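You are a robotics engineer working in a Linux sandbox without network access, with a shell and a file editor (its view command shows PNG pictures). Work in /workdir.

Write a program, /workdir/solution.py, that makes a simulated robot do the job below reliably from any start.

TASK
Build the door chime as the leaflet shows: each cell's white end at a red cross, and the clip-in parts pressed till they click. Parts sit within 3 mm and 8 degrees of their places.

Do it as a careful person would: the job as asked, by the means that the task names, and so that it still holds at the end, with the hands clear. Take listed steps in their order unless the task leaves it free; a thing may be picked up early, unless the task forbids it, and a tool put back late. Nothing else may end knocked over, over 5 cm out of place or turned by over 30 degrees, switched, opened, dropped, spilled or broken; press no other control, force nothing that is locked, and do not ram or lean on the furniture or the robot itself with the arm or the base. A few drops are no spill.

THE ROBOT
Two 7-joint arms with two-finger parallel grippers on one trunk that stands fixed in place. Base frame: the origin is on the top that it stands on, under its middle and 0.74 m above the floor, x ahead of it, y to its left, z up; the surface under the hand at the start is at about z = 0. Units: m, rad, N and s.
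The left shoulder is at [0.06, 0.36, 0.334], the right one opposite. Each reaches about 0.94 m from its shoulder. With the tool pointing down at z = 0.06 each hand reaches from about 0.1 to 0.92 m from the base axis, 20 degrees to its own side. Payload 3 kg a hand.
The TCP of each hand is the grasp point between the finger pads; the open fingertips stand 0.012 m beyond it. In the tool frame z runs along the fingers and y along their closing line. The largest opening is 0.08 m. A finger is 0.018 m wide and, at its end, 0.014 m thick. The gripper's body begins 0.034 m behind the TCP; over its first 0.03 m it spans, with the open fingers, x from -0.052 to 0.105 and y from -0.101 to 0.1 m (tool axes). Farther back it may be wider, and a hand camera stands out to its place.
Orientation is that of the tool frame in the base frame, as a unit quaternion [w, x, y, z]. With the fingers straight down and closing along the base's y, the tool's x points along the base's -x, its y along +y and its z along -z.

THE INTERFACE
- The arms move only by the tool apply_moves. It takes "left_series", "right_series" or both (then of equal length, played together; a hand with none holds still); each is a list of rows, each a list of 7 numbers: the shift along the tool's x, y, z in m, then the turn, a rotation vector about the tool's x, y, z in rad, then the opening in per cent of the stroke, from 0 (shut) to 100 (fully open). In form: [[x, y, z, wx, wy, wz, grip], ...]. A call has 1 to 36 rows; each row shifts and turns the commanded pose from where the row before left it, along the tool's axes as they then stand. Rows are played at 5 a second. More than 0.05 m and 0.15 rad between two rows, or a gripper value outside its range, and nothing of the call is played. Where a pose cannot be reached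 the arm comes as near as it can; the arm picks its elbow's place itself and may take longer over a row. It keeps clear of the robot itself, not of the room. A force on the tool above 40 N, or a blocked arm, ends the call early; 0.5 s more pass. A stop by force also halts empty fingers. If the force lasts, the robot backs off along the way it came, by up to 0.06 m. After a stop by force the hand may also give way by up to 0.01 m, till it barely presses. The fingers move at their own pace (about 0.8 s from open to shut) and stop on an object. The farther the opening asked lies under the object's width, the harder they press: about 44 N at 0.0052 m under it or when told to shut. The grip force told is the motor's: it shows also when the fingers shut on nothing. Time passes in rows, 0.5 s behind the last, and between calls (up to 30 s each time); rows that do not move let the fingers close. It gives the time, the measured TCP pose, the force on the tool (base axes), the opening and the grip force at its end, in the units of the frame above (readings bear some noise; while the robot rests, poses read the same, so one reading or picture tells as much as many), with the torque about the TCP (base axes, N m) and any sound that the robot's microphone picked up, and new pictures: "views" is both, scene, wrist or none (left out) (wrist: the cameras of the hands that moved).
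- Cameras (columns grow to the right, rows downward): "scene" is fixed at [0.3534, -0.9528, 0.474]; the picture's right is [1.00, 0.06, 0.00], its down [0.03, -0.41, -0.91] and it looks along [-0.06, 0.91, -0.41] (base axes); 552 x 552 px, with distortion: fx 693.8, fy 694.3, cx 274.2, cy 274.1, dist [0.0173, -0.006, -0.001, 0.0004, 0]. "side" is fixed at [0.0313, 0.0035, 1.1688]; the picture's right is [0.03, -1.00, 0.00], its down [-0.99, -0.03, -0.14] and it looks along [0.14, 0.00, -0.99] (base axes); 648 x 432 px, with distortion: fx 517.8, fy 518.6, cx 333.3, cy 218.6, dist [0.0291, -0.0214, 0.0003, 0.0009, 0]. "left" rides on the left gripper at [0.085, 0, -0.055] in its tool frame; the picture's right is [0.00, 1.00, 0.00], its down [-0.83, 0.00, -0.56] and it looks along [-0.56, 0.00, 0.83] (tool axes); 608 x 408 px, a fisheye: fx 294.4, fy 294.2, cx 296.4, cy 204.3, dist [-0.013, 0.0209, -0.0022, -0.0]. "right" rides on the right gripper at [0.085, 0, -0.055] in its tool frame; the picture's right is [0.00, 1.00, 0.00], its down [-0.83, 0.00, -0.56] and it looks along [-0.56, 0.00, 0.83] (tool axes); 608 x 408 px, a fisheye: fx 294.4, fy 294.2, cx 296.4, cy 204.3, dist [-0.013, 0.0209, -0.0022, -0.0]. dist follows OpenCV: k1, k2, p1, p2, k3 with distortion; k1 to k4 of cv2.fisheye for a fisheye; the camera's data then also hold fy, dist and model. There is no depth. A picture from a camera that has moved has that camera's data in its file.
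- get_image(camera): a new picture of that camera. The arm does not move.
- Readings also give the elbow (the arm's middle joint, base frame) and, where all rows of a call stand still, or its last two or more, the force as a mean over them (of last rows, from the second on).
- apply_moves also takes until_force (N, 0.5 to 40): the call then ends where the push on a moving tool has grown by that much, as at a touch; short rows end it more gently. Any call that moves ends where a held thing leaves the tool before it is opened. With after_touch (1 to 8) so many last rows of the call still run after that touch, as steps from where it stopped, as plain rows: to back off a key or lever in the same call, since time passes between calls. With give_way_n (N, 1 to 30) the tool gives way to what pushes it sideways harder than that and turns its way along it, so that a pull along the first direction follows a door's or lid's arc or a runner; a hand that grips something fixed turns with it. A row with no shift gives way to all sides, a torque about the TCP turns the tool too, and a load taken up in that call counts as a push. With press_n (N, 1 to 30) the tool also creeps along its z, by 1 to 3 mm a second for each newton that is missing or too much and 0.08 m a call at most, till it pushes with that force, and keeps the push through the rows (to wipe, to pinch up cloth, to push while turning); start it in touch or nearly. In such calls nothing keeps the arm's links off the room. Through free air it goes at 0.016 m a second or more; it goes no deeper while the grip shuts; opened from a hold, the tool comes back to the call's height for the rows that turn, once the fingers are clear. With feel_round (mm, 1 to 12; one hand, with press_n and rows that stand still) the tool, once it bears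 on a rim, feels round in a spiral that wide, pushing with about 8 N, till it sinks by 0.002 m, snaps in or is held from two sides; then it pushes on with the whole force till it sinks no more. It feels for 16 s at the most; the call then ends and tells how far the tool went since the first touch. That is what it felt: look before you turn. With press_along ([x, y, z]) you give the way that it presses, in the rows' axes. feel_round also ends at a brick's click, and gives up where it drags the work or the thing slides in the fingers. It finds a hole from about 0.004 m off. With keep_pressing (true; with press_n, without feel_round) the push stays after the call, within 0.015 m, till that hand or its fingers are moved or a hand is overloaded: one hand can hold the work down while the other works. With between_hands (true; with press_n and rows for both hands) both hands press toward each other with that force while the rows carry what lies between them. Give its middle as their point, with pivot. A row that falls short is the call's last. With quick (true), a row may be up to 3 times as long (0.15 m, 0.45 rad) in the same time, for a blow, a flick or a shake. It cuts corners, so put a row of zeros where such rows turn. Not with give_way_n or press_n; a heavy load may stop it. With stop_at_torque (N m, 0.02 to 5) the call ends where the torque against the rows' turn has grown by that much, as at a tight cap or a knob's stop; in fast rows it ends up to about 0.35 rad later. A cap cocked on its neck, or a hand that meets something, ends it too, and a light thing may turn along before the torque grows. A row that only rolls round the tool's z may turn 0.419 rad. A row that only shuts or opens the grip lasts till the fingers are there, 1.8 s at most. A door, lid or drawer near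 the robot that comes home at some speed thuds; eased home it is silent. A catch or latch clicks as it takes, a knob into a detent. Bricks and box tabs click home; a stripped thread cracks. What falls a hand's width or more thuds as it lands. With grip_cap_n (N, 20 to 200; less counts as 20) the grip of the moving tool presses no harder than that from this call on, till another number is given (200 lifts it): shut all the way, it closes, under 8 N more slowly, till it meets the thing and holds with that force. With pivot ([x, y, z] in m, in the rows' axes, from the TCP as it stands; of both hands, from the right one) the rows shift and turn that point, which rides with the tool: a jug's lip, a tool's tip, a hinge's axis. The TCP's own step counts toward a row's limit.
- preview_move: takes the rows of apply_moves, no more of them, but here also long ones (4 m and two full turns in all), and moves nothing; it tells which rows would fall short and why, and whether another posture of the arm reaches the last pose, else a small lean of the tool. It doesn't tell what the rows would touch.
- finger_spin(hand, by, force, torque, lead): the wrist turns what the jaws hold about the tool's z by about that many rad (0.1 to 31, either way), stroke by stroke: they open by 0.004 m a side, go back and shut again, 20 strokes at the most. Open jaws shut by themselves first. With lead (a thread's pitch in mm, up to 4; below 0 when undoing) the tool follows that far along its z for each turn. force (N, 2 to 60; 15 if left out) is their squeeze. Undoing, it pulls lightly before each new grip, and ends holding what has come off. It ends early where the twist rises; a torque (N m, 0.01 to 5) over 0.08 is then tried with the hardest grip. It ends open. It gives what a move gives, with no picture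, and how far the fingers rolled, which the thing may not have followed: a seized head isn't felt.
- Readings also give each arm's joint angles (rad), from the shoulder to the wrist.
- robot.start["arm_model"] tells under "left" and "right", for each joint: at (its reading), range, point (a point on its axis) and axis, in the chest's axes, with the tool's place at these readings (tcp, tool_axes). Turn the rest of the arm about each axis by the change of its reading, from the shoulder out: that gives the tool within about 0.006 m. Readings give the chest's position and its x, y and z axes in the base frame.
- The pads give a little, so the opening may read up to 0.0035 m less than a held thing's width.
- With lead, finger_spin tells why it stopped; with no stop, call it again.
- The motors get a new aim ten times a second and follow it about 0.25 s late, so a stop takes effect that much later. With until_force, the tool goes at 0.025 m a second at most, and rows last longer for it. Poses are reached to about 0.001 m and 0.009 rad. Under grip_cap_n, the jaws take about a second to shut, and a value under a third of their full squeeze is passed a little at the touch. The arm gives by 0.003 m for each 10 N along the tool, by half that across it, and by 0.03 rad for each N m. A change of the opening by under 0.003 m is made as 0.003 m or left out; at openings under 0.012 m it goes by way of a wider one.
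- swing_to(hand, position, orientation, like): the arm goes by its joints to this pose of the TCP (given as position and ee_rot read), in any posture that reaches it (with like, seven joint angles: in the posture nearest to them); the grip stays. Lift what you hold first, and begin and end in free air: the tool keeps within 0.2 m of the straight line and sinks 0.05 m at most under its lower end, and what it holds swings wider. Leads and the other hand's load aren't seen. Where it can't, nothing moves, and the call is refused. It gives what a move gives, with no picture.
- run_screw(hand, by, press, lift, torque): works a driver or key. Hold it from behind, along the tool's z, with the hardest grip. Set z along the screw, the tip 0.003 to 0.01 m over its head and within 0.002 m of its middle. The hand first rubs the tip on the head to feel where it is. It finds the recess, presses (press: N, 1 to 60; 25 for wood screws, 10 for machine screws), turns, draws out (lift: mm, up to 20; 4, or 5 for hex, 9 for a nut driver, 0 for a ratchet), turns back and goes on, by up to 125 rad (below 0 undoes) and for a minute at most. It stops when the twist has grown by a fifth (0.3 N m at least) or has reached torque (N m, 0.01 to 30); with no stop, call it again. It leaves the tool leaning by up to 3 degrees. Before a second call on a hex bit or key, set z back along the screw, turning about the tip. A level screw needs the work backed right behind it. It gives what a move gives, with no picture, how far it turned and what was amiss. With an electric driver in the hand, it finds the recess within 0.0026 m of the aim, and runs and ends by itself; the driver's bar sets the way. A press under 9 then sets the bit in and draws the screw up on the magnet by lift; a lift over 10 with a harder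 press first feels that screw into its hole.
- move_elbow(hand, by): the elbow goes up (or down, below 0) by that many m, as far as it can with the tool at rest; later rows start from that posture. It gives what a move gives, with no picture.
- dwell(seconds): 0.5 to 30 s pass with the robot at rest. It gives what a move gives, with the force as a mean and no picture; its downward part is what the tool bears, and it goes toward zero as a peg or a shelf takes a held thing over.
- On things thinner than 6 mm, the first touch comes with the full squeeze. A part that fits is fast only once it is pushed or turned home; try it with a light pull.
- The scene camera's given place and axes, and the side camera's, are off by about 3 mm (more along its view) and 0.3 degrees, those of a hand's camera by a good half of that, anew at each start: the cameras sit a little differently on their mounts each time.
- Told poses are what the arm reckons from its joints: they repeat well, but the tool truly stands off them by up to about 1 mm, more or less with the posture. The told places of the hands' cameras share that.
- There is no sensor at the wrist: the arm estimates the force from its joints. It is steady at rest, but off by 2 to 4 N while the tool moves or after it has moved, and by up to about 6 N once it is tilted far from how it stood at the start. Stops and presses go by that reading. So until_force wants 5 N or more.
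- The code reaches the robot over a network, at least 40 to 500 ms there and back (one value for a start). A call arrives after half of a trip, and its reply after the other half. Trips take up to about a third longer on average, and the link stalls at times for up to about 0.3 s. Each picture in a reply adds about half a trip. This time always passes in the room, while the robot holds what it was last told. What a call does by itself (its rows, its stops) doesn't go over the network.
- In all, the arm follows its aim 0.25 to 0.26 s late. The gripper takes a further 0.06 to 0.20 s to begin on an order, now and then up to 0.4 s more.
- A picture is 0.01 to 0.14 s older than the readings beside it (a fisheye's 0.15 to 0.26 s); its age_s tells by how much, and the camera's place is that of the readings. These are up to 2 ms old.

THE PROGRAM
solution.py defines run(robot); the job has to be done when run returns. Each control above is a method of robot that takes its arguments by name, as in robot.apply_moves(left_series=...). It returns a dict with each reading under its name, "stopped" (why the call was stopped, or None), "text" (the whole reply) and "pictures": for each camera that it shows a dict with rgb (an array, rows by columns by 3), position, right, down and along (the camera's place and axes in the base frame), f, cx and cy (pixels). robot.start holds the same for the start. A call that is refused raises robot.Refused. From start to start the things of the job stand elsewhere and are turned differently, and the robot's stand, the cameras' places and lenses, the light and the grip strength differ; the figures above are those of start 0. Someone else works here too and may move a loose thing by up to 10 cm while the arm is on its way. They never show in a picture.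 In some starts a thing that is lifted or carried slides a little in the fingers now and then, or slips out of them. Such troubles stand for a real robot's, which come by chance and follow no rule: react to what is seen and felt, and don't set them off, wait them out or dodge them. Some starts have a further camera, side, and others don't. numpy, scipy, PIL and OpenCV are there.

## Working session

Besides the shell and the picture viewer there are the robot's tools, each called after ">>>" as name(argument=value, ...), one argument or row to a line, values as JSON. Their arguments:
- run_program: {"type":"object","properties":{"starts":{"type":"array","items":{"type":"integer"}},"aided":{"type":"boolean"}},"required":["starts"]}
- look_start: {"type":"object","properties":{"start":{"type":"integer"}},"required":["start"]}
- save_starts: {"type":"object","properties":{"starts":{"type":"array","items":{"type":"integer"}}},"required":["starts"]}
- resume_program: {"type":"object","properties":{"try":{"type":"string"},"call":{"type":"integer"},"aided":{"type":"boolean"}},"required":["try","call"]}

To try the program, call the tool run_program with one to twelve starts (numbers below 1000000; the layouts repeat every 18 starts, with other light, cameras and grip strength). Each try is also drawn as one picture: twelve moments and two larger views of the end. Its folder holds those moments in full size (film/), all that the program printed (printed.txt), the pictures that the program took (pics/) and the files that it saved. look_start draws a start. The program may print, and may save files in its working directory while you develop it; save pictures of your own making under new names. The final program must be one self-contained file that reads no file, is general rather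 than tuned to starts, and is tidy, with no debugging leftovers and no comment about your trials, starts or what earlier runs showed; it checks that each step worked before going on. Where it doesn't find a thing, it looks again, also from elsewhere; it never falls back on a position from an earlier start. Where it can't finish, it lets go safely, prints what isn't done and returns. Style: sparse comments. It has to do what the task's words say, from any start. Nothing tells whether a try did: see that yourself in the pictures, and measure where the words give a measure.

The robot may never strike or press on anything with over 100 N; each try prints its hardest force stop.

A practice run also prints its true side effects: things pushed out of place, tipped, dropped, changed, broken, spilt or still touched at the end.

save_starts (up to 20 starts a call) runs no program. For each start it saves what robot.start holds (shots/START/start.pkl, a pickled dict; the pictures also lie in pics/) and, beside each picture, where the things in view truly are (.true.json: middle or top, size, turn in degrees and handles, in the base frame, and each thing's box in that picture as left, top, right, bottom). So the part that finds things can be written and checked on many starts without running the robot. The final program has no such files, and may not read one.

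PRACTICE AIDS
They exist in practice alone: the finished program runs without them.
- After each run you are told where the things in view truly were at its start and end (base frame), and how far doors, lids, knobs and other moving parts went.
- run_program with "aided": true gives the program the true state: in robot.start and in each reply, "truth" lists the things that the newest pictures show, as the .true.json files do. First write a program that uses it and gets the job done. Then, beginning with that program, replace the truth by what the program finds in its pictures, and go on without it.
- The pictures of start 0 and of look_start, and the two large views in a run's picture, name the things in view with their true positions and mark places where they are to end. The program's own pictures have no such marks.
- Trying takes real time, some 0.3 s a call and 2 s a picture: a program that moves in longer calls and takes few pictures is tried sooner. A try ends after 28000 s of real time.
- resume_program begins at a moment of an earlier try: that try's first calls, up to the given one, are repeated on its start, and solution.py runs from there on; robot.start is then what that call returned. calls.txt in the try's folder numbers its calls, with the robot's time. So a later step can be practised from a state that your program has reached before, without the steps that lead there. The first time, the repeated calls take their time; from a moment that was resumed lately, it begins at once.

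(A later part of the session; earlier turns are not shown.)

View /workdir/v/l3s.png

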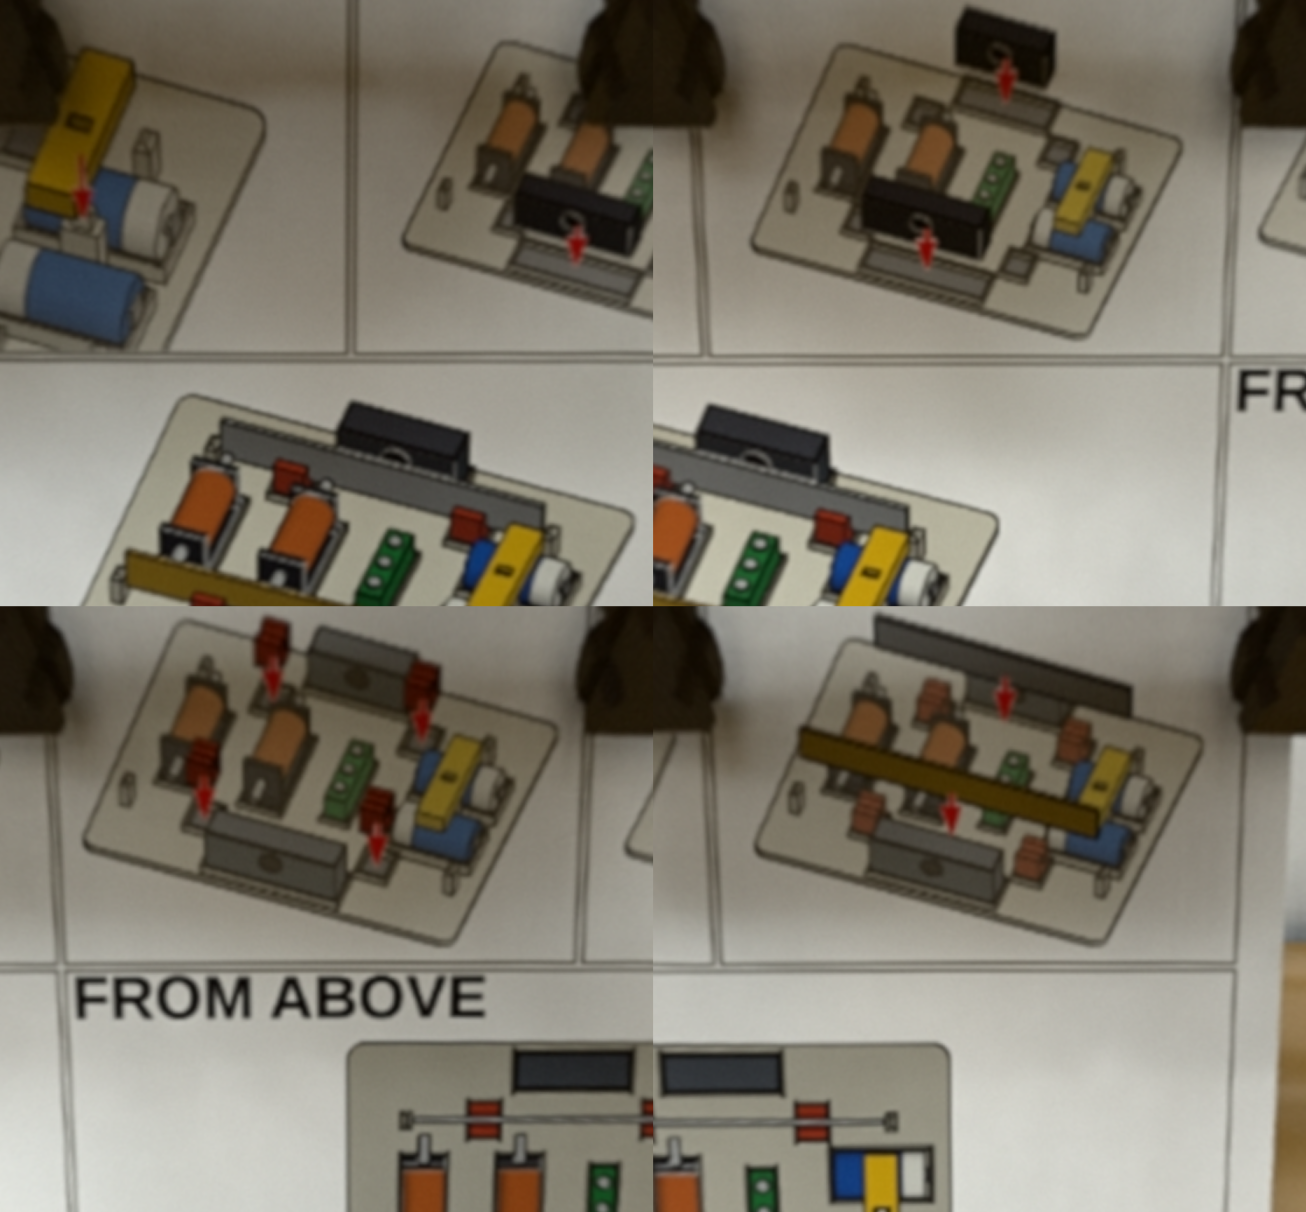

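```bash
cd /workdir && export OMP_NUM_THREADS=1 && python - <<'E'
from ed import sub
sub('c_wfind.py', "self.match > (0.05 if self.quality > 0.7 else 0.12)", "self.match > (0.02 if self.quality > 0.85 else 0.05 if self.quality > 0.7 else 0.12)")
E
cat > exp/flip.py <<'E'

_ins = Scout.inspect; _flips = [0]
def _inspect(self, part, views=()):
    _ins(self, part, views)
    if part.kind is TERMINAL and not _flips[0]:
        _flips[0] = 1; part.pose = part.pose @ frame(20 * MM * EZ, rot(np.pi * EX)); note('FLIPPED BELIEF')
Scout.inspect = _inspect
E
EXTRA=exp/flip.py ONLY="[0,1,2]" ./fk.sh /tmp/o.txt "14 - 1" "11 - 1" "13 - 1" "2 - 1" "7 - 1" "0 - 1"; cat /tmp/o.txt | cut -c1-200; grep -E "terminal|FLIP|PRINT" /tmp/fk/14-1/log.txt | cut -c1-170
```

```text
[14 - 1] the terminal block lies the other way round; trying again
[14 - 1] The door chime is built.
[14 - 1] RESULT 14 - 1 seated 3 clock 373 real 67 carry [60, 7, 6, 2] grasps 9 {'preview': 1, 'again': 1, '[v': 40}
[11 - 1] the terminal block lies the other way round; trying again
[11 - 1] The door chime is built.
[11 - 1] RESULT 11 - 1 seated 3 clock 383 real 70 carry [72, 10, 0, 2] grasps 9 {'again': 1, '[v': 40}
[13 - 1] the terminal block lies the other way round; trying again
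[13 - 1] The door chime is built.
[13 - 1] RESULT 13 - 1 seated 3 clock 312 real 64 carry [55, 32, 0, 0] grasps 8 {'again': 1, '[v': 38}
[2 - 1] the terminal block lies the other way round; trying again
[2 - 1] The door chime is built.
[2 - 1] RESULT 2 - 1 seated 3 clock 375 real 71 carry [62, 13, 0, 0] grasps 9 {'again': 1, '[v': 40}
[7 - 1] the terminal block lies the other way round; trying again
[7 - 1] The door chime is built.
[7 - 1] RESULT 7 - 1 seated 3 clock 370 real 66 carry [69, 16, 5, 1] grasps 8 {'again': 1, '[v': 38}
[0 - 1] the terminal block lies the other way round; trying again
[0 - 1] The door chime is built.
[0 - 1] RESULT 0 - 1 seated 3 clock 410 real 68 carry [84, 9, 0, 5] grasps 9 {'again': 1, '[v': 40}
 228.2 inspect terminal block <terminal block (1 0 0) 1 0.415 0.437 False>
 228.2 FLIPPED BELIEF
 228.2 move terminal block left (154.9 -89.8 7.0 mm) (1 0 0) -> (324.5 -249.5 7.0 mm) (1 0 0) False False
 234.7       FAKE grasp terminal block pad 0.64
 245.9 move terminal block right (330.0 -240.0 7.0 mm) (1 0 0) -> (330.0 -240.0 0.0 mm) (0 0 1) False False
 280.8 inspect terminal block <terminal block (1 0 0) 1 0.414 0.455 False>
 280.8 PRINT the terminal block lies the other way round; trying again
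 283.7 move terminal block left (329.7 -239.8 7.0 mm) (1 0 0) -> (324.5 -230.5 7.0 mm) (1 0 0) False False
 289.4       FAKE grasp terminal block pad 0.64
 301.6 move terminal block right (330.0 -240.0 7.0 mm) (1 0 0) -> (330.0 -240.0 0.0 mm) (0 0 1) False False
 316.6       FAKE grasp terminal block pad 0.29
 330.5 move terminal block left (330.0 -240.0 11.0 mm) (0 0 1) -> (345.1 1.1 7.0 mm) (0 0 1) True False
 347.5       FAKE grasp terminal block pad 0.82
 355.2       FAKE snap terminal block [-0.1 0.1 2.1 mm | -0.0 -0.0 -0.0 deg]
 362.0 PRINT The door chime is built.
```

```bash
cd /workdir && export OMP_NUM_THREADS=1 && cat > exp/deaf.py <<'E'

_tk = Arm.take
def _deaf(self, reply):
    reply = dict(reply, heard=None)
    return _tk(self, reply)
Arm.take = _deaf
E
EXTRA=exp/deaf.py ./fk.sh /tmp/o.txt "14 - 2" "3 - 2"; cat /tmp/o.txt | cut -c1-200
```

```text
[14 - 2] the coil is not home; trying again
[14 - 2] the coil is not home; trying again
[14 - 2] the terminal block is not home; trying again
[14 - 2] the strap is not home; trying again
[14 - 2] the long resonator is not home; trying again
[14 - 2] the short resonator is not home; trying again
[14 - 2] the bar mount is not home; trying again
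[14 - 2] the bar mount is not home; trying again
[14 - 2] the bar mount is not home; trying again
[14 - 2] the bar mount is not home; trying again
[14 - 2] The door chime is built.
[14 - 2] RESULT 14 - 2 seated 14 clock 1391 real 219 carry [219, 21, 17, 4] grasps 30 {'preview': 1, 'again': 10, '[v': 156}
[3 - 2] the coil is not home; trying again
[3 - 2] the coil is not home; trying again
[3 - 2] the terminal block is not home; trying again
[3 - 2] the strap is not home; trying again
[3 - 2] the long resonator is not home; trying again
[3 - 2] the short resonator is not home; trying again
[3 - 2] the bar mount is not home; trying again
[3 - 2] the bar mount is not home; trying again
[3 - 2] the bar mount is not home; trying again
[3 - 2] the bar mount is not home; trying again
[3 - 2] The door chime is built.
[3 - 2] RESULT 3 - 2 seated 14 clock 1406 real 239 carry [210, 3, 0, 0] grasps 29 {'preview': 1, 'again': 10, '[v': 154}
```

```bash
cd /workdir && ./build.sh exp/log.py && cp -r src src_bak15
```

```text
2472 solution.py
```

>>> run_program(
  starts=[126,127,128,129,130,131,132,133,134,135,136,137],
)

```text
start 126: the program ran to its end; ended at 1444 s after 541 calls; force stops 1, the hardest at 40 N; side effects: none; picture: runs/028_start126/film.png
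truly, at the start (base frame, m): long tone bar middle [0.35, 0.305, 0.019], turned -90.0 degrees; short tone bar middle [0.4, 0.305, 0.019], turned -90.0 degrees; chime cell middle [0.372, -0.197, 0.017], turned 180.0 degrees; chime cell middle [0.372, -0.283, 0.017], turned 180.0 degrees; bar mount middle [0.381, 0.185, 0.008], turned 45.0 degrees; bar mount middle [0.293, 0.22, 0.008], turned -30.0 degrees; bar mount middle [0.207, 0.31, 0.008], turned -2.0 degrees; bar mount middle [0.232, 0.41, 0.008], turned 13.0 degrees; long resonator middle [0.43, 0.043, 0.01], turned -103.0 degrees; short resonator middle [0.113, 0.238, 0.01], turned -137.0 degrees; striker coil middle [0.44, -0.204, 0.012], turned 7.0 degrees; striker coil middle [0.249, -0.404, 0.012], turned 33.0 degrees; terminal block middle [0.148, -0.245, 0.007], turned -36.0 degrees; cell strap middle [0.235, -0.233, 0.006], turned 124.0 degrees; door chime leaflet middle [0.591, 0.02, 0.133], turned -92.0 degrees; chime back plate middle [0.245, 0.02, 0.022], turned -90.0 degrees
truly, at the end (base frame, m): long tone bar middle [0.196, 0.019, 0.031], turned 89.0 degrees; short tone bar middle [0.296, 0.019, 0.031], turned 89.0 degrees; chime cell middle [0.266, -0.064, 0.02], turned 180.0 degrees; chime cell middle [0.224, -0.063, 0.02], turned 0.0 degrees; bar mount middle [0.197, 0.075, 0.019], turned 89.0 degrees; bar mount middle [0.196, -0.036, 0.019], turned -91.0 degrees; bar mount middle [0.296, 0.065, 0.019], turned -91.0 degrees; bar mount middle [0.296, -0.028, 0.019], turned -91.0 degrees; long resonator middle [0.17, 0.02, 0.024], turned 89.0 degrees; short resonator middle [0.323, 0.018, 0.024], turned -90.0 degrees; striker coil middle [0.247, 0.098, 0.024], turned -91.0 degrees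; striker coil middle [0.246, 0.046, 0.024], turned -91.0 degrees; terminal block middle [0.246, 0.0, 0.018], turned -91.0 degrees; cell strap middle [0.245, -0.064, 0.04], turned -90.0 degrees
the fingers met something on their way to the short resonator; trying again
The door chime is built.

start 127: the program ran to its end; ended at 1186 s after 494 calls; force stops 1, the hardest at 40 N; side effects: none; picture: runs/028_start127/film.png
truly, at the start (base frame, m): long tone bar middle [0.45, 0.505, 0.019], turned -90.0 degrees; short tone bar middle [0.5, 0.505, 0.019], turned -90.0 degrees; chime cell middle [0.472, 0.003, 0.017], turned 180.0 degrees; chime cell middle [0.472, -0.083, 0.017], turned 180.0 degrees; bar mount middle [0.617, 0.47, 0.008], turned 116.0 degrees; bar mount middle [0.418, 0.39, 0.008], turned 108.0 degrees; bar mount middle [0.526, 0.345, 0.008], turned 12.0 degrees; bar mount middle [0.268, 0.639, 0.008], turned -66.0 degrees; long resonator middle [0.272, 0.53, 0.01], turned -141.0 degrees; short resonator middle [0.388, 0.467, 0.01], turned -111.0 degrees; striker coil middle [0.407, -0.128, 0.012], turned -13.0 degrees; striker coil middle [0.351, 0.005, 0.012], turned -35.0 degrees; terminal block middle [0.21, -0.228, 0.007], turned -37.0 degrees; cell strap middle [0.555, -0.081, 0.006], turned -86.0 degrees; door chime leaflet middle [0.679, 0.173, 0.133], turned -89.0 degrees; chime back plate middle [0.345, 0.22, 0.022], turned -90.0 degrees
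truly, at the end (base frame, m): long tone bar middle [0.292, 0.218, 0.031], turned 90.0 degrees; short tone bar middle [0.392, 0.218, 0.031], turned 90.0 degrees; chime cell middle [0.363, 0.135, 0.02], turned -180.0 degrees; chime cell middle [0.32, 0.136, 0.02], turned 0.0 degrees; bar mount middle [0.392, 0.265, 0.019], turned -90.0 degrees; bar mount middle [0.292, 0.274, 0.019], turned 90.0 degrees; bar mount middle [0.292, 0.164, 0.019], turned -90.0 degrees; bar mount middle [0.392, 0.171, 0.019], turned -90.0 degrees; long resonator middle [0.265, 0.219, 0.024], turned -90.0 degrees; short resonator middle [0.418, 0.218, 0.024], turned -90.0 degrees; striker coil middle [0.342, 0.246, 0.024], turned 90.0 degrees; striker coil middle [0.342, 0.298, 0.024], turned 89.0 degrees; terminal block middle [0.342, 0.2, 0.018], turned -90.0 degrees; cell strap middle [0.341, 0.136, 0.04], turned 90.0 degrees
the coil does not go into its place; trying again
The door chime is built.

start 128: the program ran to its end; ended at 1170 s after 486 calls; force stops 0; side effects: none; picture: runs/028_start128/film.png
truly, at the start (base frame, m): long tone bar middle [0.4, 0.155, 0.019], turned -90.0 degrees; short tone bar middle [0.45, 0.155, 0.019], turned -90.0 degrees; chime cell middle [0.422, -0.347, 0.017], turned 180.0 degrees; chime cell middle [0.422, -0.433, 0.017], turned 180.0 degrees; bar mount middle [0.119, -0.118, 0.008], turned 34.0 degrees; bar mount middle [0.451, -0.093, 0.008], turned 30.0 degrees; bar mount middle [0.338, 0.134, 0.008], turned 177.0 degrees; bar mount middle [0.295, 0.129, 0.008], turned -52.0 degrees; long resonator middle [0.177, 0.066, 0.01], turned -23.0 degrees; short resonator middle [0.146, 0.243, 0.01], turned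 -169.0 degrees; striker coil middle [0.471, -0.222, 0.012], turned 41.0 degrees; striker coil middle [0.319, -0.421, 0.012], turned -114.0 degrees; terminal block middle [0.333, -0.503, 0.007], turned -16.0 degrees; cell strap middle [0.467, -0.487, 0.006], turned -89.0 degrees; door chime leaflet middle [0.646, -0.132, 0.133], turned -87.0 degrees; tape measure middle [0.67, -0.71, 0.033], turned -75.0 degrees
truly, at the end (base frame, m): long tone bar middle [0.242, -0.131, 0.031], turned 89.0 degrees; short tone bar middle [0.342, -0.132, 0.031], turned 89.0 degrees; chime cell middle [0.271, -0.214, 0.02], turned -1.0 degrees; chime cell middle [0.313, -0.215, 0.02], turned 180.0 degrees; bar mount middle [0.343, -0.085, 0.019], turned -90.0 degrees; bar mount middle [0.242, -0.186, 0.019], turned -91.0 degrees; bar mount middle [0.342, -0.179, 0.019], turned 89.0 degrees; bar mount middle [0.243, -0.076, 0.019], turned 89.0 degrees; long resonator middle [0.216, -0.131, 0.024], turned -91.0 degrees; short resonator middle [0.369, -0.133, 0.024], turned -91.0 degrees; striker coil middle [0.293, -0.053, 0.024], turned -91.0 degrees; striker coil middle [0.293, -0.105, 0.024], turned -91.0 degrees; terminal block middle [0.292, -0.151, 0.018], turned -91.0 degrees; cell strap middle [0.291, -0.215, 0.04], turned 89.0 degrees
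the cell has slid in the fingers; trying again
the bar mount has slid in the fingers; trying again
the bar mount has slid in the fingers; trying again
The door chime is built.

start 129: the program ran to its end; ended at 1585 s after 1185 calls; force stops 0; side effects: none; picture: runs/028_start129/film.png
truly, at the start (base frame, m): long tone bar middle [0.45, 0.305, 0.019], turned -90.0 degrees; short tone bar middle [0.5, 0.305, 0.019], turned -90.0 degrees; chime cell middle [0.472, -0.197, 0.017], turned 180.0 degrees; chime cell middle [0.472, -0.283, 0.017], turned 180.0 degrees; bar mount middle [0.127, 0.261, 0.008], turned -29.0 degrees; bar mount middle [0.491, 0.091, 0.008], turned -169.0 degrees; bar mount middle [0.253, 0.226, 0.008], turned 150.0 degrees; bar mount middle [0.491, 0.181, 0.008], turned 109.0 degrees; long resonator middle [0.516, 0.013, 0.01], turned 173.0 degrees; short resonator middle [0.387, 0.312, 0.01], turned 122.0 degrees; striker coil middle [0.379, -0.423, 0.012], turned -95.0 degrees; striker coil middle [0.295, -0.282, 0.012], turned 150.0 degrees; terminal block middle [0.376, -0.36, 0.007], turned -102.0 degrees; cell strap middle [0.309, -0.184, 0.006], turned -89.0 degrees; door chime leaflet middle [0.696, 0.052, 0.133], turned -90.0 degrees
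truly, at the end (base frame, m): long tone bar middle [0.45, 0.305, 0.019], turned -90.0 degrees; short tone bar middle [0.5, 0.305, 0.019], turned -90.0 degrees; chime cell middle [0.363, -0.063, 0.02], turned -180.0 degrees; chime cell middle [0.322, -0.062, 0.02], turned 179.0 degrees; bar mount middle [0.127, 0.261, 0.008], turned -29.0 degrees; bar mount middle [0.295, 0.076, 0.019], turned 90.0 degrees; bar mount middle [0.393, -0.027, 0.019], turned -91.0 degrees; bar mount middle [0.293, -0.034, 0.019], turned -91.0 degrees; long resonator middle [0.267, 0.022, 0.024], turned -91.0 degrees; short resonator middle [0.42, 0.02, 0.024], turned -91.0 degrees; striker coil middle [0.344, 0.048, 0.024], turned 89.0 degrees; striker coil middle [0.345, 0.1, 0.024], turned -91.0 degrees; terminal block middle [0.343, 0.002, 0.018], turned -91.0 degrees; cell strap middle [0.343, -0.062, 0.04], turned 90.0 degrees
the right arm stopped: stopped in row 15 (right hand): the held thing left the tool; the commanded pose is now the measured one; trying again
the coil is not where it was; trying again
the right arm stopped: stopped in row 23 (right hand): the held thing left the tool; the commanded pose is now the measured one; trying again
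the long resonator did not come along; trying again
no way to bring the bar mount to its place; trying again
no way to bring the bar mount to its place; trying again
no way to bring the bar mount to its place; trying again
no way to bring the bar mount to its place; trying again
no way to bring the bar mount to its place; trying again
no way to bring the bar mount to its place; trying again
no way to bring the bar mount to its place; trying again
no way to bring the bar mount to its place; trying again
no way to bring the bar mount to its place; trying again
no way to bring the bar mount to its place; trying again
no way to bring the bar mount to its place; trying again
no way to bring the bar mount to its place; trying again
the fingers met something on their way to the bar mount; trying again
no way to bring the bar mount to its place; trying again
no way to bring the bar mount to its place; trying again
Stopped, as no way to bring the bar mount to its place. Not fitted: bar mount, long tone bar, short tone bar.

start 130: the program ran to its end; ended at 1173 s after 426 calls; force stops 0; side effects: none; picture: runs/028_start130/film.png
truly, at the start (base frame, m): long tone bar middle [0.45, 0.305, 0.019], turned -90.0 degrees; short tone bar middle [0.5, 0.305, 0.019], turned -90.0 degrees; chime cell middle [0.472, -0.197, 0.017], turned 180.0 degrees; chime cell middle [0.472, -0.283, 0.017], turned 180.0 degrees; bar mount middle [0.221, 0.345, 0.008], turned -92.0 degrees; bar mount middle [0.57, 0.258, 0.008], turned -90.0 degrees; bar mount middle [0.51, 0.084, 0.008], turned 43.0 degrees; bar mount middle [0.278, 0.19, 0.008], turned -163.0 degrees; long resonator middle [0.358, 0.392, 0.01], turned 165.0 degrees; short resonator middle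 [0.601, 0.323, 0.01], turned 104.0 degrees; striker coil middle [0.333, -0.215, 0.012], turned -62.0 degrees; striker coil middle [0.215, -0.37, 0.012], turned 2.0 degrees; terminal block middle [0.355, -0.413, 0.007], turned 111.0 degrees; cell strap middle [0.529, -0.159, 0.006], turned -168.0 degrees; door chime leaflet middle [0.68, -0.039, 0.133], turned -88.0 degrees
truly, at the end (base frame, m): long tone bar middle [0.293, 0.021, 0.031], turned 90.0 degrees; short tone bar middle [0.393, 0.021, 0.031], turned 90.0 degrees; chime cell middle [0.321, -0.062, 0.02], turned 0.0 degrees; chime cell middle [0.365, -0.062, 0.02], turned -180.0 degrees; bar mount middle [0.393, 0.068, 0.019], turned -90.0 degrees; bar mount middle [0.393, -0.026, 0.019], turned -90.0 degrees; bar mount middle [0.293, -0.034, 0.019], turned -90.0 degrees; bar mount middle [0.293, 0.076, 0.019], turned 90.0 degrees; long resonator middle [0.267, 0.021, 0.024], turned -90.0 degrees; short resonator middle [0.42, 0.021, 0.024], turned -90.0 degrees; striker coil middle [0.343, 0.1, 0.024], turned -91.0 degrees; striker coil middle [0.343, 0.048, 0.024], turned -90.0 degrees; terminal block middle [0.343, 0.002, 0.018], turned 90.0 degrees; cell strap middle [0.343, -0.062, 0.04], turned 90.0 degrees
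the right arm stopped: stopped in row 8 (right hand): the held thing left the tool; the commanded pose is now the measured one; trying again
the cell has slid in the fingers; trying again
the cell has slid in the fingers; trying again
the left arm stopped: stopped in row 1 (left hand): the held thing left the tool; the commanded pose is now the measured one; trying again
The door chime is built.

start 131: the program ran to its end; ended at 1375 s after 505 calls; force stops 4, the hardest at 57 N; side effects: none; picture: runs/028_start131/film.png
truly, at the start (base frame, m): long tone bar middle [0.45, 0.505, 0.019], turned -90.0 degrees; short tone bar middle [0.5, 0.505, 0.019], turned -90.0 degrees; chime cell middle [0.472, 0.003, 0.017], turned 180.0 degrees; chime cell middle [0.472, -0.083, 0.017], turned 180.0 degrees; bar mount middle [0.507, 0.209, 0.008], turned -58.0 degrees; bar mount middle [0.399, 0.571, 0.008], turned -9.0 degrees; bar mount middle [0.499, 0.296, 0.008], turned 168.0 degrees; bar mount middle [0.56, 0.542, 0.008], turned 41.0 degrees; long resonator middle [0.154, 0.536, 0.01], turned -91.0 degrees; short resonator middle [0.285, 0.444, 0.01], turned -143.0 degrees; striker coil middle [0.146, 0.124, 0.012], turned 138.0 degrees; striker coil middle [0.498, -0.219, 0.012], turned -170.0 degrees; terminal block middle [0.53, -0.099, 0.007], turned -112.0 degrees; cell strap middle [0.395, -0.173, 0.006], turned 49.0 degrees; door chime leaflet middle [0.684, 0.138, 0.133], turned -93.0 degrees; chime back plate middle [0.345, 0.22, 0.022], turned -90.0 degrees
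truly, at the end (base frame, m): long tone bar middle [0.291, 0.22, 0.031], turned 89.0 degrees; short tone bar middle [0.391, 0.219, 0.031], turned -91.0 degrees; chime cell middle [0.36, 0.136, 0.02], turned -1.0 degrees; chime cell middle [0.319, 0.137, 0.02], turned -1.0 degrees; bar mount middle [0.292, 0.276, 0.019], turned 89.0 degrees; bar mount middle [0.391, 0.172, 0.019], turned -90.0 degrees; bar mount middle [0.291, 0.165, 0.019], turned -91.0 degrees; bar mount middle [0.392, 0.266, 0.019], turned -90.0 degrees; long resonator middle [0.265, 0.221, 0.024], turned -91.0 degrees; short resonator middle [0.418, 0.218, 0.024], turned -91.0 degrees; striker coil middle [0.342, 0.247, 0.024], turned -91.0 degrees; striker coil middle [0.343, 0.299, 0.024], turned -91.0 degrees; terminal block middle [0.341, 0.201, 0.018], turned 90.0 degrees; cell strap middle [0.34, 0.137, 0.04], turned -91.0 degrees
the left arm stopped: stopped in row 13 (left hand): the held thing left the tool; the commanded pose is now the measured one; trying again
the left arm stopped: stopped in row 1 (left hand): the force on the tool passed its limit at 40 N (the readings are from after the stop); the commanded pose is now the measured one; trying again
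the bar mount has slid in the fingers; trying again
the left arm stopped: stopped in row 10 (left hand): the held thing left the tool; the commanded pose is now the measured one; trying again
The door chime is built.

start 132: the program ran to its end; ended at 1657 s after 555 calls; force stops 5, the hardest at 48 N; side effects: none; picture: runs/028_start132/film.png
truly, at the start (base frame, m): long tone bar middle [0.4, 0.305, 0.019], turned -90.0 degrees; short tone bar middle [0.45, 0.305, 0.019], turned -90.0 degrees; chime cell middle [0.422, -0.197, 0.017], turned 180.0 degrees; chime cell middle [0.422, -0.283, 0.017], turned 180.0 degrees; bar mount middle [0.431, 0.165, 0.008], turned -176.0 degrees; bar mount middle [0.428, 0.079, 0.008], turned 131.0 degrees; bar mount middle [0.32, 0.238, 0.008], turned 15.0 degrees; bar mount middle [0.482, 0.118, 0.008], turned 71.0 degrees; long resonator middle [0.229, 0.361, 0.01], turned 113.0 degrees; short resonator middle [0.342, 0.304, 0.01], turned -105.0 degrees; striker coil middle [0.217, -0.202, 0.012], turned -121.0 degrees; striker coil middle [0.277, -0.361, 0.012], turned -3.0 degrees; terminal block middle [0.473, -0.084, 0.007], turned 57.0 degrees; cell strap middle [0.498, -0.211, 0.006], turned 176.0 degrees; door chime leaflet middle [0.624, 0.009, 0.133], turned -89.0 degrees; chime back plate middle [0.295, 0.02, 0.022], turned -90.0 degrees
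truly, at the end (base frame, m): long tone bar middle [0.4, 0.305, 0.019], turned -90.0 degrees; short tone bar middle [0.45, 0.305, 0.019], turned -90.0 degrees; chime cell middle [0.313, -0.063, 0.02], turned -179.0 degrees; chime cell middle [0.272, -0.062, 0.02], turned 180.0 degrees; bar mount middle [0.241, 0.075, 0.019], turned -90.0 degrees; bar mount middle [0.341, 0.067, 0.019], turned -90.0 degrees; bar mount middle [0.341, -0.027, 0.019], turned -90.0 degrees; bar mount middle [0.241, -0.035, 0.019], turned -90.0 degrees; long resonator middle [0.215, 0.02, 0.024], turned 90.0 degrees; short resonator middle [0.368, 0.02, 0.024], turned -90.0 degrees; striker coil middle [0.292, 0.099, 0.024], turned -90.0 degrees; striker coil middle [0.291, 0.047, 0.024], turned -90.0 degrees; terminal block middle [0.291, 0.001, 0.018], turned -90.0 degrees; cell strap middle [0.291, -0.063, 0.04], turned 90.0 degrees
the long resonator did not come along; trying again
the left arm stopped: stopped in row 1 (left hand): the held thing left the tool; the commanded pose is now the measured one; trying again
the left arm stopped: stopped (left hand): the held thing left the tool; the commanded pose is now the measured one; trying again
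the bar mount has slid in the fingers; trying again
the bar mount has slid in the fingers; trying again
the right arm stopped: stopped (right hand): the held thing left the tool; the commanded pose is now the measured one; trying again
the bar mount is not home; trying again
no way to bring the bar mount to its place; trying again
no way to bring the bar mount to its place; trying again
no way to bring the bar mount to its place; trying again
no way to bring the bar mount to its place; trying again
no way to bring the bar mount to its place; trying again
no way to bring the bar mount to its place; trying again
no way to bring the bar mount to its place; trying again
no way to bring the bar mount to its place; trying again
no way to bring the bar mount to its place; trying again
no way to bring the bar mount to its place; trying again
no way to bring the bar mount to its place; trying again
no way to bring the bar mount to its place; trying again
Stopped, as no way to bring the bar mount to its place. Not fitted: bar mount, long tone bar, short tone bar.

start 133: the program ran to its end; ended at 1015 s after 354 calls; force stops 1, the hardest at 42 N; side effects: none; picture: runs/028_start133/film.png
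truly, at the start (base frame, m): long tone bar middle [0.45, 0.205, 0.019], turned -90.0 degrees; short tone bar middle [0.5, 0.205, 0.019], turned -90.0 degrees; chime cell middle [0.472, -0.297, 0.017], turned 180.0 degrees; chime cell middle [0.472, -0.383, 0.017], turned 180.0 degrees; bar mount middle [0.364, 0.266, 0.008], turned -38.0 degrees; bar mount middle [0.304, 0.239, 0.008], turned 92.0 degrees; bar mount middle [0.318, 0.297, 0.008], turned -99.0 degrees; bar mount middle [0.399, 0.31, 0.008], turned -33.0 degrees; long resonator middle [0.172, 0.204, 0.01], turned -34.0 degrees; short resonator middle [0.36, 0.136, 0.01], turned -154.0 degrees; striker coil middle [0.525, -0.208, 0.012], turned -21.0 degrees; striker coil middle [0.425, -0.536, 0.012], turned -91.0 degrees; terminal block middle [0.209, -0.158, 0.007], turned 33.0 degrees; cell strap middle [0.365, -0.32, 0.006], turned 111.0 degrees; door chime leaflet middle [0.679, -0.119, 0.133], turned -90.0 degrees; chime back plate middle [0.345, -0.08, 0.022], turned -90.0 degrees
truly, at the end (base frame, m): long tone bar middle [0.297, -0.082, 0.031], turned 90.0 degrees; short tone bar middle [0.397, -0.082, 0.031], turned 90.0 degrees; chime cell middle [0.368, -0.165, 0.02], turned 180.0 degrees; chime cell middle [0.327, -0.164, 0.02], turned 0.0 degrees; bar mount middle [0.297, -0.027, 0.019], turned 90.0 degrees; bar mount middle [0.297, -0.137, 0.019], turned -91.0 degrees; bar mount middle [0.397, -0.035, 0.019], turned -90.0 degrees; bar mount middle [0.397, -0.129, 0.019], turned -90.0 degrees; long resonator middle [0.27, -0.082, 0.024], turned -90.0 degrees; short resonator middle [0.423, -0.082, 0.024], turned -90.0 degrees; striker coil middle [0.347, -0.055, 0.024], turned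 -90.0 degrees; striker coil middle [0.347, -0.003, 0.024], turned -90.0 degrees; terminal block middle [0.347, -0.101, 0.018], turned -90.0 degrees; cell strap middle [0.347, -0.165, 0.04], turned -90.0 degrees
The door chime is built.

start 134: the program ran to its end; ended at 1403 s after 625 calls; force stops 1, the hardest at 42 N; side effects: none; picture: runs/028_start134/film.png
truly, at the start (base frame, m): long tone bar middle [0.4, 0.155, 0.019], turned -90.0 degrees; short tone bar middle [0.45, 0.155, 0.019], turned -90.0 degrees; chime cell middle [0.422, -0.347, 0.017], turned 180.0 degrees; chime cell middle [0.422, -0.433, 0.017], turned 180.0 degrees; bar mount middle [0.436, -0.101, 0.008], turned 14.0 degrees; bar mount middle [0.484, -0.018, 0.008], turned -65.0 degrees; bar mount middle [0.559, 0.165, 0.008], turned -21.0 degrees; bar mount middle [0.249, 0.185, 0.008], turned -163.0 degrees; long resonator middle [0.216, 0.087, 0.01], turned -64.0 degrees; short resonator middle [0.302, 0.093, 0.01], turned -103.0 degrees; striker coil middle [0.48, -0.418, 0.012], turned 7.0 degrees; striker coil middle [0.132, -0.469, 0.012], turned -81.0 degrees; terminal block middle [0.307, -0.352, 0.007], turned 150.0 degrees; cell strap middle [0.231, -0.457, 0.006], turned -80.0 degrees; door chime leaflet middle [0.631, -0.141, 0.133], turned -95.0 degrees; chime back plate middle [0.295, -0.13, 0.022], turned -90.0 degrees
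truly, at the end (base frame, m): long tone bar middle [0.242, -0.134, 0.031], turned 90.0 degrees; short tone bar middle [0.342, -0.135, 0.031], turned 90.0 degrees; chime cell middle [0.271, -0.216, 0.02], turned 0.0 degrees; chime cell middle [0.313, -0.217, 0.02], turned -180.0 degrees; bar mount middle [0.242, -0.189, 0.019], turned -90.0 degrees; bar mount middle [0.242, -0.079, 0.019], turned 90.0 degrees; bar mount middle [0.342, -0.087, 0.019], turned -90.0 degrees; bar mount middle [0.342, -0.181, 0.019], turned -90.0 degrees; long resonator middle [0.216, -0.134, 0.024], turned -90.0 degrees; short resonator middle [0.369, -0.134, 0.024], turned -90.0 degrees; striker coil middle [0.292, -0.055, 0.024], turned -90.0 degrees; striker coil middle [0.292, -0.107, 0.024], turned -90.0 degrees; terminal block middle [0.292, -0.153, 0.018], turned -90.0 degrees; cell strap middle [0.292, -0.217, 0.04], turned 90.0 degrees
the bar mount is not where it was; trying again
The door chime is built.

start 135: the program ran to its end; ended at 1527 s after 554 calls; force stops 1, the hardest at 44 N; side effects: none; picture: runs/028_start135/film.png
truly, at the start (base frame, m): long tone bar middle [0.45, 0.255, 0.019], turned -90.0 degrees; short tone bar middle [0.5, 0.255, 0.019], turned -90.0 degrees; chime cell middle [0.472, -0.247, 0.017], turned 180.0 degrees; chime cell middle [0.472, -0.333, 0.017], turned 180.0 degrees; bar mount middle [0.58, 0.291, 0.008], turned 117.0 degrees; bar mount middle [0.405, 0.172, 0.008], turned 109.0 degrees; bar mount middle [0.504, 0.079, 0.008], turned -30.0 degrees; bar mount middle [0.21, 0.051, 0.008], turned -26.0 degrees; long resonator middle [0.219, 0.296, 0.01], turned -88.0 degrees; short resonator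 middle [0.328, 0.271, 0.01], turned 175.0 degrees; striker coil middle [0.318, -0.365, 0.012], turned -87.0 degrees; striker coil middle [0.31, -0.498, 0.012], turned 103.0 degrees; terminal block middle [0.499, -0.097, 0.007], turned -61.0 degrees; cell strap middle [0.399, -0.23, 0.006], turned -122.0 degrees; door chime leaflet middle [0.669, -0.059, 0.133], turned -81.0 degrees; chime back plate middle [0.345, -0.03, 0.022], turned -90.0 degrees
truly, at the end (base frame, m): long tone bar middle [0.295, -0.033, 0.031], turned -90.0 degrees; short tone bar middle [0.394, -0.033, 0.031], turned 90.0 degrees; chime cell middle [0.365, -0.115, 0.02], turned 180.0 degrees; chime cell middle [0.322, -0.114, 0.02], turned 0.0 degrees; bar mount middle [0.394, -0.079, 0.019], turned 90.0 degrees; bar mount middle [0.294, 0.023, 0.019], turned 90.0 degrees; bar mount middle [0.394, 0.015, 0.019], turned 90.0 degrees; bar mount middle [0.294, -0.087, 0.019], turned -90.0 degrees; long resonator middle [0.268, -0.032, 0.024], turned 90.0 degrees; short resonator middle [0.421, -0.032, 0.024], turned -90.0 degrees; striker coil middle [0.344, -0.005, 0.024], turned -90.0 degrees; striker coil middle [0.344, 0.047, 0.024], turned -90.0 degrees; terminal block middle [0.344, -0.051, 0.018], turned -90.0 degrees; cell strap middle [0.344, -0.115, 0.04], turned 90.0 degrees
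the terminal block has slipped out of the fingers; trying again
the long resonator did not come along; trying again
the left arm stopped: stopped in row 4 (left hand): the held thing left the tool; the commanded pose is now the measured one; trying again
the long resonator is not home; trying again
the long resonator is not where it was; trying again
the short resonator is not where it was; trying again
the right arm stopped: stopped in row 24 (right hand): the held thing left the tool; the commanded pose is now the measured one; trying again
the left arm stopped: stopped (left hand): the held thing left the tool; the commanded pose is now the measured one; trying again
the left arm stopped: stopped in row 7 (left hand): the held thing left the tool; the commanded pose is now the measured one; trying again
The door chime is built.

start 136: the program ran to its end; ended at 1208 s after 521 calls; force stops 0; side effects: none; picture: runs/028_start136/film.png
truly, at the start (base frame, m): long tone bar middle [0.35, 0.255, 0.019], turned -90.0 degrees; short tone bar middle [0.4, 0.255, 0.019], turned -90.0 degrees; chime cell middle [0.372, -0.247, 0.017], turned 180.0 degrees; chime cell middle [0.372, -0.333, 0.017], turned 180.0 degrees; bar mount middle [0.266, 0.147, 0.008], turned 18.0 degrees; bar mount middle [0.38, 0.388, 0.008], turned 6.0 degrees; bar mount middle [0.093, 0.065, 0.008], turned 126.0 degrees; bar mount middle [0.128, 0.194, 0.008], turned -15.0 degrees; long resonator middle [0.525, 0.304, 0.01], turned -121.0 degrees; short resonator middle [0.22, 0.286, 0.01], turned -61.0 degrees; striker coil middle [0.237, -0.412, 0.012], turned -175.0 degrees; striker coil middle [0.446, -0.4, 0.012], turned -4.0 degrees; terminal block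 middle [0.335, -0.408, 0.007], turned 4.0 degrees; cell strap middle [0.421, -0.158, 0.006], turned -94.0 degrees; door chime leaflet middle [0.583, -0.107, 0.133], turned -85.0 degrees; tape measure middle [0.62, -0.61, 0.033], turned -75.0 degrees
truly, at the end (base frame, m): long tone bar middle [0.195, -0.029, 0.031], turned 90.0 degrees; short tone bar middle [0.295, -0.029, 0.031], turned 90.0 degrees; chime cell middle [0.266, -0.112, 0.02], turned -180.0 degrees; chime cell middle [0.225, -0.112, 0.02], turned 0.0 degrees; bar mount middle [0.195, 0.026, 0.019], turned 90.0 degrees; bar mount middle [0.295, 0.018, 0.019], turned -90.0 degrees; bar mount middle [0.195, -0.084, 0.019], turned -90.0 degrees; bar mount middle [0.295, -0.076, 0.019], turned -90.0 degrees; long resonator middle [0.168, -0.029, 0.024], turned 90.0 degrees; short resonator middle [0.321, -0.029, 0.024], turned -90.0 degrees; striker coil middle [0.245, -0.002, 0.024], turned -90.0 degrees; striker coil middle [0.244, 0.05, 0.024], turned -90.0 degrees; terminal block middle [0.245, -0.048, 0.018], turned -90.0 degrees; cell strap middle [0.245, -0.112, 0.04], turned 90.0 degrees
the strap is not where it was; trying again
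the bar mount is not where it was; trying again
The door chime is built.

start 137: the program ran to its end; ended at 1332 s after 481 calls; force stops 4, the hardest at 44 N; side effects: none; picture: runs/028_start137/film.png
truly, at the start (base frame, m): long tone bar middle [0.45, 0.155, 0.019], turned -90.0 degrees; short tone bar middle [0.5, 0.155, 0.019], turned -90.0 degrees; chime cell middle [0.472, -0.347, 0.017], turned 180.0 degrees; chime cell middle [0.472, -0.433, 0.017], turned 180.0 degrees; bar mount middle [0.301, 0.191, 0.008], turned -90.0 degrees; bar mount middle [0.253, 0.061, 0.008], turned -20.0 degrees; bar mount middle [0.318, 0.274, 0.008], turned -122.0 degrees; bar mount middle [0.415, 0.356, 0.008], turned 132.0 degrees; long resonator middle [0.382, 0.198, 0.01], turned 102.0 degrees; short resonator middle [0.583, 0.198, 0.01], turned -123.0 degrees; striker coil middle [0.511, -0.188, 0.012], turned 5.0 degrees; striker coil middle [0.218, -0.423, 0.012], turned -74.0 degrees; terminal block middle [0.531, -0.29, 0.007], turned -148.0 degrees; cell strap middle [0.217, -0.528, 0.006], turned -47.0 degrees; door chime leaflet middle [0.684, -0.089, 0.133], turned -91.0 degrees; chime back plate middle [0.345, -0.13, 0.022], turned -90.0 degrees
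truly, at the end (base frame, m): long tone bar middle [0.295, -0.132, 0.031], turned 90.0 degrees; short tone bar middle [0.395, -0.132, 0.031], turned -90.0 degrees; chime cell middle [0.323, -0.213, 0.02], turned 0.0 degrees; chime cell middle [0.365, -0.214, 0.02], turned 179.0 degrees; bar mount middle [0.295, -0.075, 0.019], turned 90.0 degrees; bar mount middle [0.295, -0.186, 0.019], turned -90.0 degrees; bar mount middle [0.395, -0.178, 0.019], turned -90.0 degrees; bar mount middle [0.395, -0.084, 0.019], turned -90.0 degrees; long resonator middle [0.269, -0.131, 0.024], turned -90.0 degrees; short resonator middle [0.422, -0.131, 0.024], turned -90.0 degrees; striker coil middle [0.346, -0.052, 0.024], turned -90.0 degrees; striker coil middle [0.345, -0.104, 0.024], turned -90.0 degrees; terminal block middle [0.345, -0.15, 0.018], turned -91.0 degrees; cell strap middle [0.345, -0.214, 0.04], turned -90.0 degrees
the right arm stopped: stopped in row 4 (right hand): the held thing left the tool; the commanded pose is now the measured one; trying again
the cell has slid in the fingers; trying again
the right arm stopped: stopped in row 19 (right hand): the held thing left the tool; the commanded pose is now the measured one; trying again
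the right arm stopped: stopped in row 6 (right hand): the held thing left the tool; the commanded pose is now the measured one; trying again
the bar mount is not where it was; trying again
the right arm stopped: stopped in row 18 (right hand): the held thing left the tool; the commanded pose is now the measured one; trying again
the left arm stopped: stopped in row 10 (left hand): the held thing left the tool; the commanded pose is now the measured one; trying again
The door chime is built.
```

```bash
cd /workdir && python ck.py | head -20; cat lb.sh; echo; grep -n "bar mount" runs/028_start132/log.txt | cut -c1-170 | head -60
```

```text
coil 71 1
     028_start127 15:38.2 15:36.5 15:9.5 15:6.4 15:8.2 15:9.4 15:8.2 15:8.7 15:9.9 15:9.6 15:7.3 15:7.2 15:9.1 15:6.6 15:11.3 15:7.7 15:8.5 15:6.4
terminal block 35 5
     025_start103 15:1.4 26:-0.4 37:-0.6 15:0.0 26:0.0 37:0.1 40:0.0
     025_start104 15:1.1 26:1.5 37:-0.5 15:0.4 26:0.5 37:0.2 40:0.5
     027_start119 15:0.3 26:-0.2 37:-0.4 15:0.3 26:0.7 37:1.1 40:0.3
     027_start121 15:1.5 26:0.1 37:-0.1 15:0.1 26:0.0 37:0.1 40:0.4
     027_start122 15:-0.2 26:-0.2 37:-0.3 15:0.1 26:0.1 37:0.6 40:0.2
strap 47 0
long resonator 34 1
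     028_start135 15:-0.0 26:-0.1 37:-0.4 15:0.1 26:0.3 37:-0.1 40:0.1
short resonator 34 0
#!/bin/bash
# lb.sh RUN from to
grep -v "\. swing\|refused\|! travel\|! swing\|truth" runs/$1/log.txt | awk -v a=${2:-0} -v b=${3:-9999} '$1>=a && $1<=b' | sed -e 's/; the commanded[^[]*//' -e 's/stop: stopped in row \([0-9]*\) ([a-z]* hand):/stop r\1/' -e 's/ real [0-9]* cpu [0-9]*//' -e 's/the force on the tool //' | awk '/\[v[0-9]+\]/{v=$2 substr($3,1,1); next}{print $0, v; v=""}' | cut -c1-${W:-150}

255: 752.5 inspect bar mount <bar mount (1 0 0) 0.778 0.138 0.145 False>
256: 752.5 move bar mount left (427.9 78.8 8.0 mm) (1 0 0) -> (304.2 -210.0 8.0 mm) (1 0 0) False False
263: 774.8 move bar mount left (310.4 -220.3 8.0 mm) (1 0 0) -> (550.0 300.0 0.0 mm) (0 0 1) False False
270: 807.0 move bar mount left (549.0 299.1 11.5 mm) (0 0 1) -> (242.5 -35.2 7.0 mm) (0 0 1) True False
284: 849.9 inspect bar mount <bar mount (1 0 0) 0.851 0.162 0.214 False>
285: 849.9 move bar mount left (431.0 164.3 8.0 mm) (1 0 0) -> (298.5 -220.0 8.0 mm) (1 0 0) False False
292: 871.9 move bar mount left (309.7 -220.2 8.0 mm) (1 0 0) -> (310.0 -220.0 0.0 mm) (0 0 1) False False
299: 894.7 move bar mount left (310.5 -220.0 11.5 mm) (0 0 1) -> (242.5 -35.2 7.0 mm) (0 0 1) True False
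308: 906.6 PRINT the bar mount has slid in the fingers; trying again
315: 930.1 inspect bar mount <bar mount (1 0 0) 0.793 0.17 0.0882 False>
317: 930.1 move bar mount left (482.6 117.4 8.0 mm) (1 0 0) -> (220.0 -205.8 8.0 mm) (1 0 0) False False
324: 958.7 move bar mount right (229.8 -200.4 8.0 mm) (1 0 0) -> (510.0 -280.0 0.0 mm) (0 0 1) False False
331: 992.8 move bar mount right (510.0 -280.0 11.5 mm) (0 0 1) -> (242.3 -34.3 7.0 mm) (0 0 1) True False
349:1047.8 inspect bar mount <bar mount (0 0 1) 1 0.212 0.225 False>
350:1047.8 move bar mount left (309.1 -220.7 11.5 mm) (0 0 1) -> (243.8 75.2 7.0 mm) (0 0 1) True False
367:1088.3 inspect bar mount <bar mount (1 0 0) 0.982 0.204 0.114 False>
368:1088.3 move bar mount right (320.3 238.2 8.0 mm) (1 0 0) -> (515.8 -270.0 8.0 mm) (1 0 0) False False
375:1110.6 move bar mount right (509.5 -280.3 8.0 mm) (1 0 0) -> (510.0 -280.0 0.0 mm) (0 0 1) False False
382:1130.7 move bar mount right (510.1 -279.0 11.5 mm) (0 0 1) -> (343.2 -27.4 7.0 mm) (0 0 1) True False
399:1161.3 inspect bar mount <bar mount (-0 -0 -1) 0.735 0.333 0.0868 False>
400:1161.3 move bar mount right (296.2 -498.0 11.5 mm) (-0 -0 -1) -> (420.0 -465.8 8.0 mm) (-1 -0 -0) False False
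407:1185.1 move bar mount right (429.5 -459.9 8.0 mm) (-1 -0 -0) -> (530.0 -300.0 0.0 mm) (0 0 1) False False
414:1217.4 move bar mount right (530.5 -300.0 11.5 mm) (0 0 1) -> (342.2 66.5 7.0 mm) (0 0 1) True False
421:1225.6 PRINT the bar mount has slid in the fingers; trying again
426:1243.2 inspect bar mount <bar mount (0 0 1) 1 0.129 0.224 False>
427:1243.2 move bar mount right (530.9 -300.1 11.5 mm) (0 0 1) -> (342.2 66.5 7.0 mm) (0 0 1) True False
441:1284.1 inspect bar mount <bar mount (0 1 0) 0.982 0.252 0.0361 False>
443:1287.2 inspect bar mount <bar mount (0 1 0) 0.64 0.255 0.000821 False>
445:1292.1 inspect bar mount <bar mount (0 1 0) 0.718 0.263 0.021 False>
446:1292.1 move bar mount left (263.0 -232.9 9.0 mm) (0 1 0) -> (318.5 420.0 8.0 mm) (-1 -0 -0) False False
453:1319.3 move bar mount left (330.0 420.1 8.0 mm) (-1 -0 -0) -> (550.0 300.0 0.0 mm) (0 0 1) False False
460:1342.7 move bar mount left (550.1 299.8 11.5 mm) (0 0 1) -> (342.2 66.5 7.0 mm) (0 0 1) True False
486:1404.1 PRINT the bar mount is not home; trying again
490:1414.2 inspect bar mount <bar mount (-0 -0 -1) 0.639 0.2 0.0501 True>
492:1419.4 inspect bar mount <bar mount (-0 -0 -1) 0.767 0.199 0.252 True>
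495:1419.4 PRINT no way to bring the bar mount to its place; trying again
497:1436.5 inspect bar mount <bar mount (-0 -0 -1) 0.895 0.207 0.215 True>
499:1439.7 inspect bar mount <bar mount (-0 -0 -1) 0.846 0.167 0.155 True>
503:1439.7 PRINT no way to bring the bar mount to its place; trying again
505:1452.3 inspect bar mount <bar mount (-0 -0 -1) 0.769 0.116 0.135 True>
507:1455.6 inspect bar mount <bar mount (-0 -0 -1) 0.78 0.13 0.0974 True>
509:1455.6 PRINT no way to bring the bar mount to its place; trying again
511:1467.2 inspect bar mount <bar mount (-0 -0 -1) 0.805 0.144 0.0549 True>
513:1470.2 inspect bar mount <bar mount (-0 -0 -1) 0.802 0.154 0.101 True>
514:1470.2 PRINT no way to bring the bar mount to its place; trying again
516:1480.0 inspect bar mount <bar mount (-0 -0 -1) 0.727 0.17 0.119 True>
518:1488.1 inspect bar mount <bar mount (-0 -0 -1) 0.782 0.196 0.142 True>
522:1488.1 PRINT no way to bring the bar mount to its place; trying again
524:1502.4 inspect bar mount <bar mount (-0 -0 -1) 0.876 0.224 0.176 True>
526:1505.6 inspect bar mount <bar mount (-0 -0 -1) 0.601 0.202 0.157 True>
530:1505.6 PRINT no way to bring the bar mount to its place; trying again
532:1523.6 inspect bar mount <bar mount (-0 -0 -1) 0.586 0.188 0.111 True>
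534:1529.2 inspect bar mount <bar mount (-0 -0 -1) 0.718 0.222 0.265 True>
538:1529.2 PRINT no way to bring the bar mount to its place; trying again
540:1544.3 inspect bar mount <bar mount (-0 -0 -1) 0.865 0.201 0.246 True>
542:1547.7 inspect bar mount <bar mount (-0 -0 -1) 0.597 0.184 0.184 True>
546:1547.7 PRINT no way to bring the bar mount to its place; trying again
548:1565.5 inspect bar mount <bar mount (-0 -0 -1) 0.554 0.175 0.152 True>
550:1570.9 inspect bar mount <bar mount (-0 -0 -1) 0.589 0.191 0.109 True>
554:1570.9 PRINT no way to bring the bar mount to its place; trying again
```

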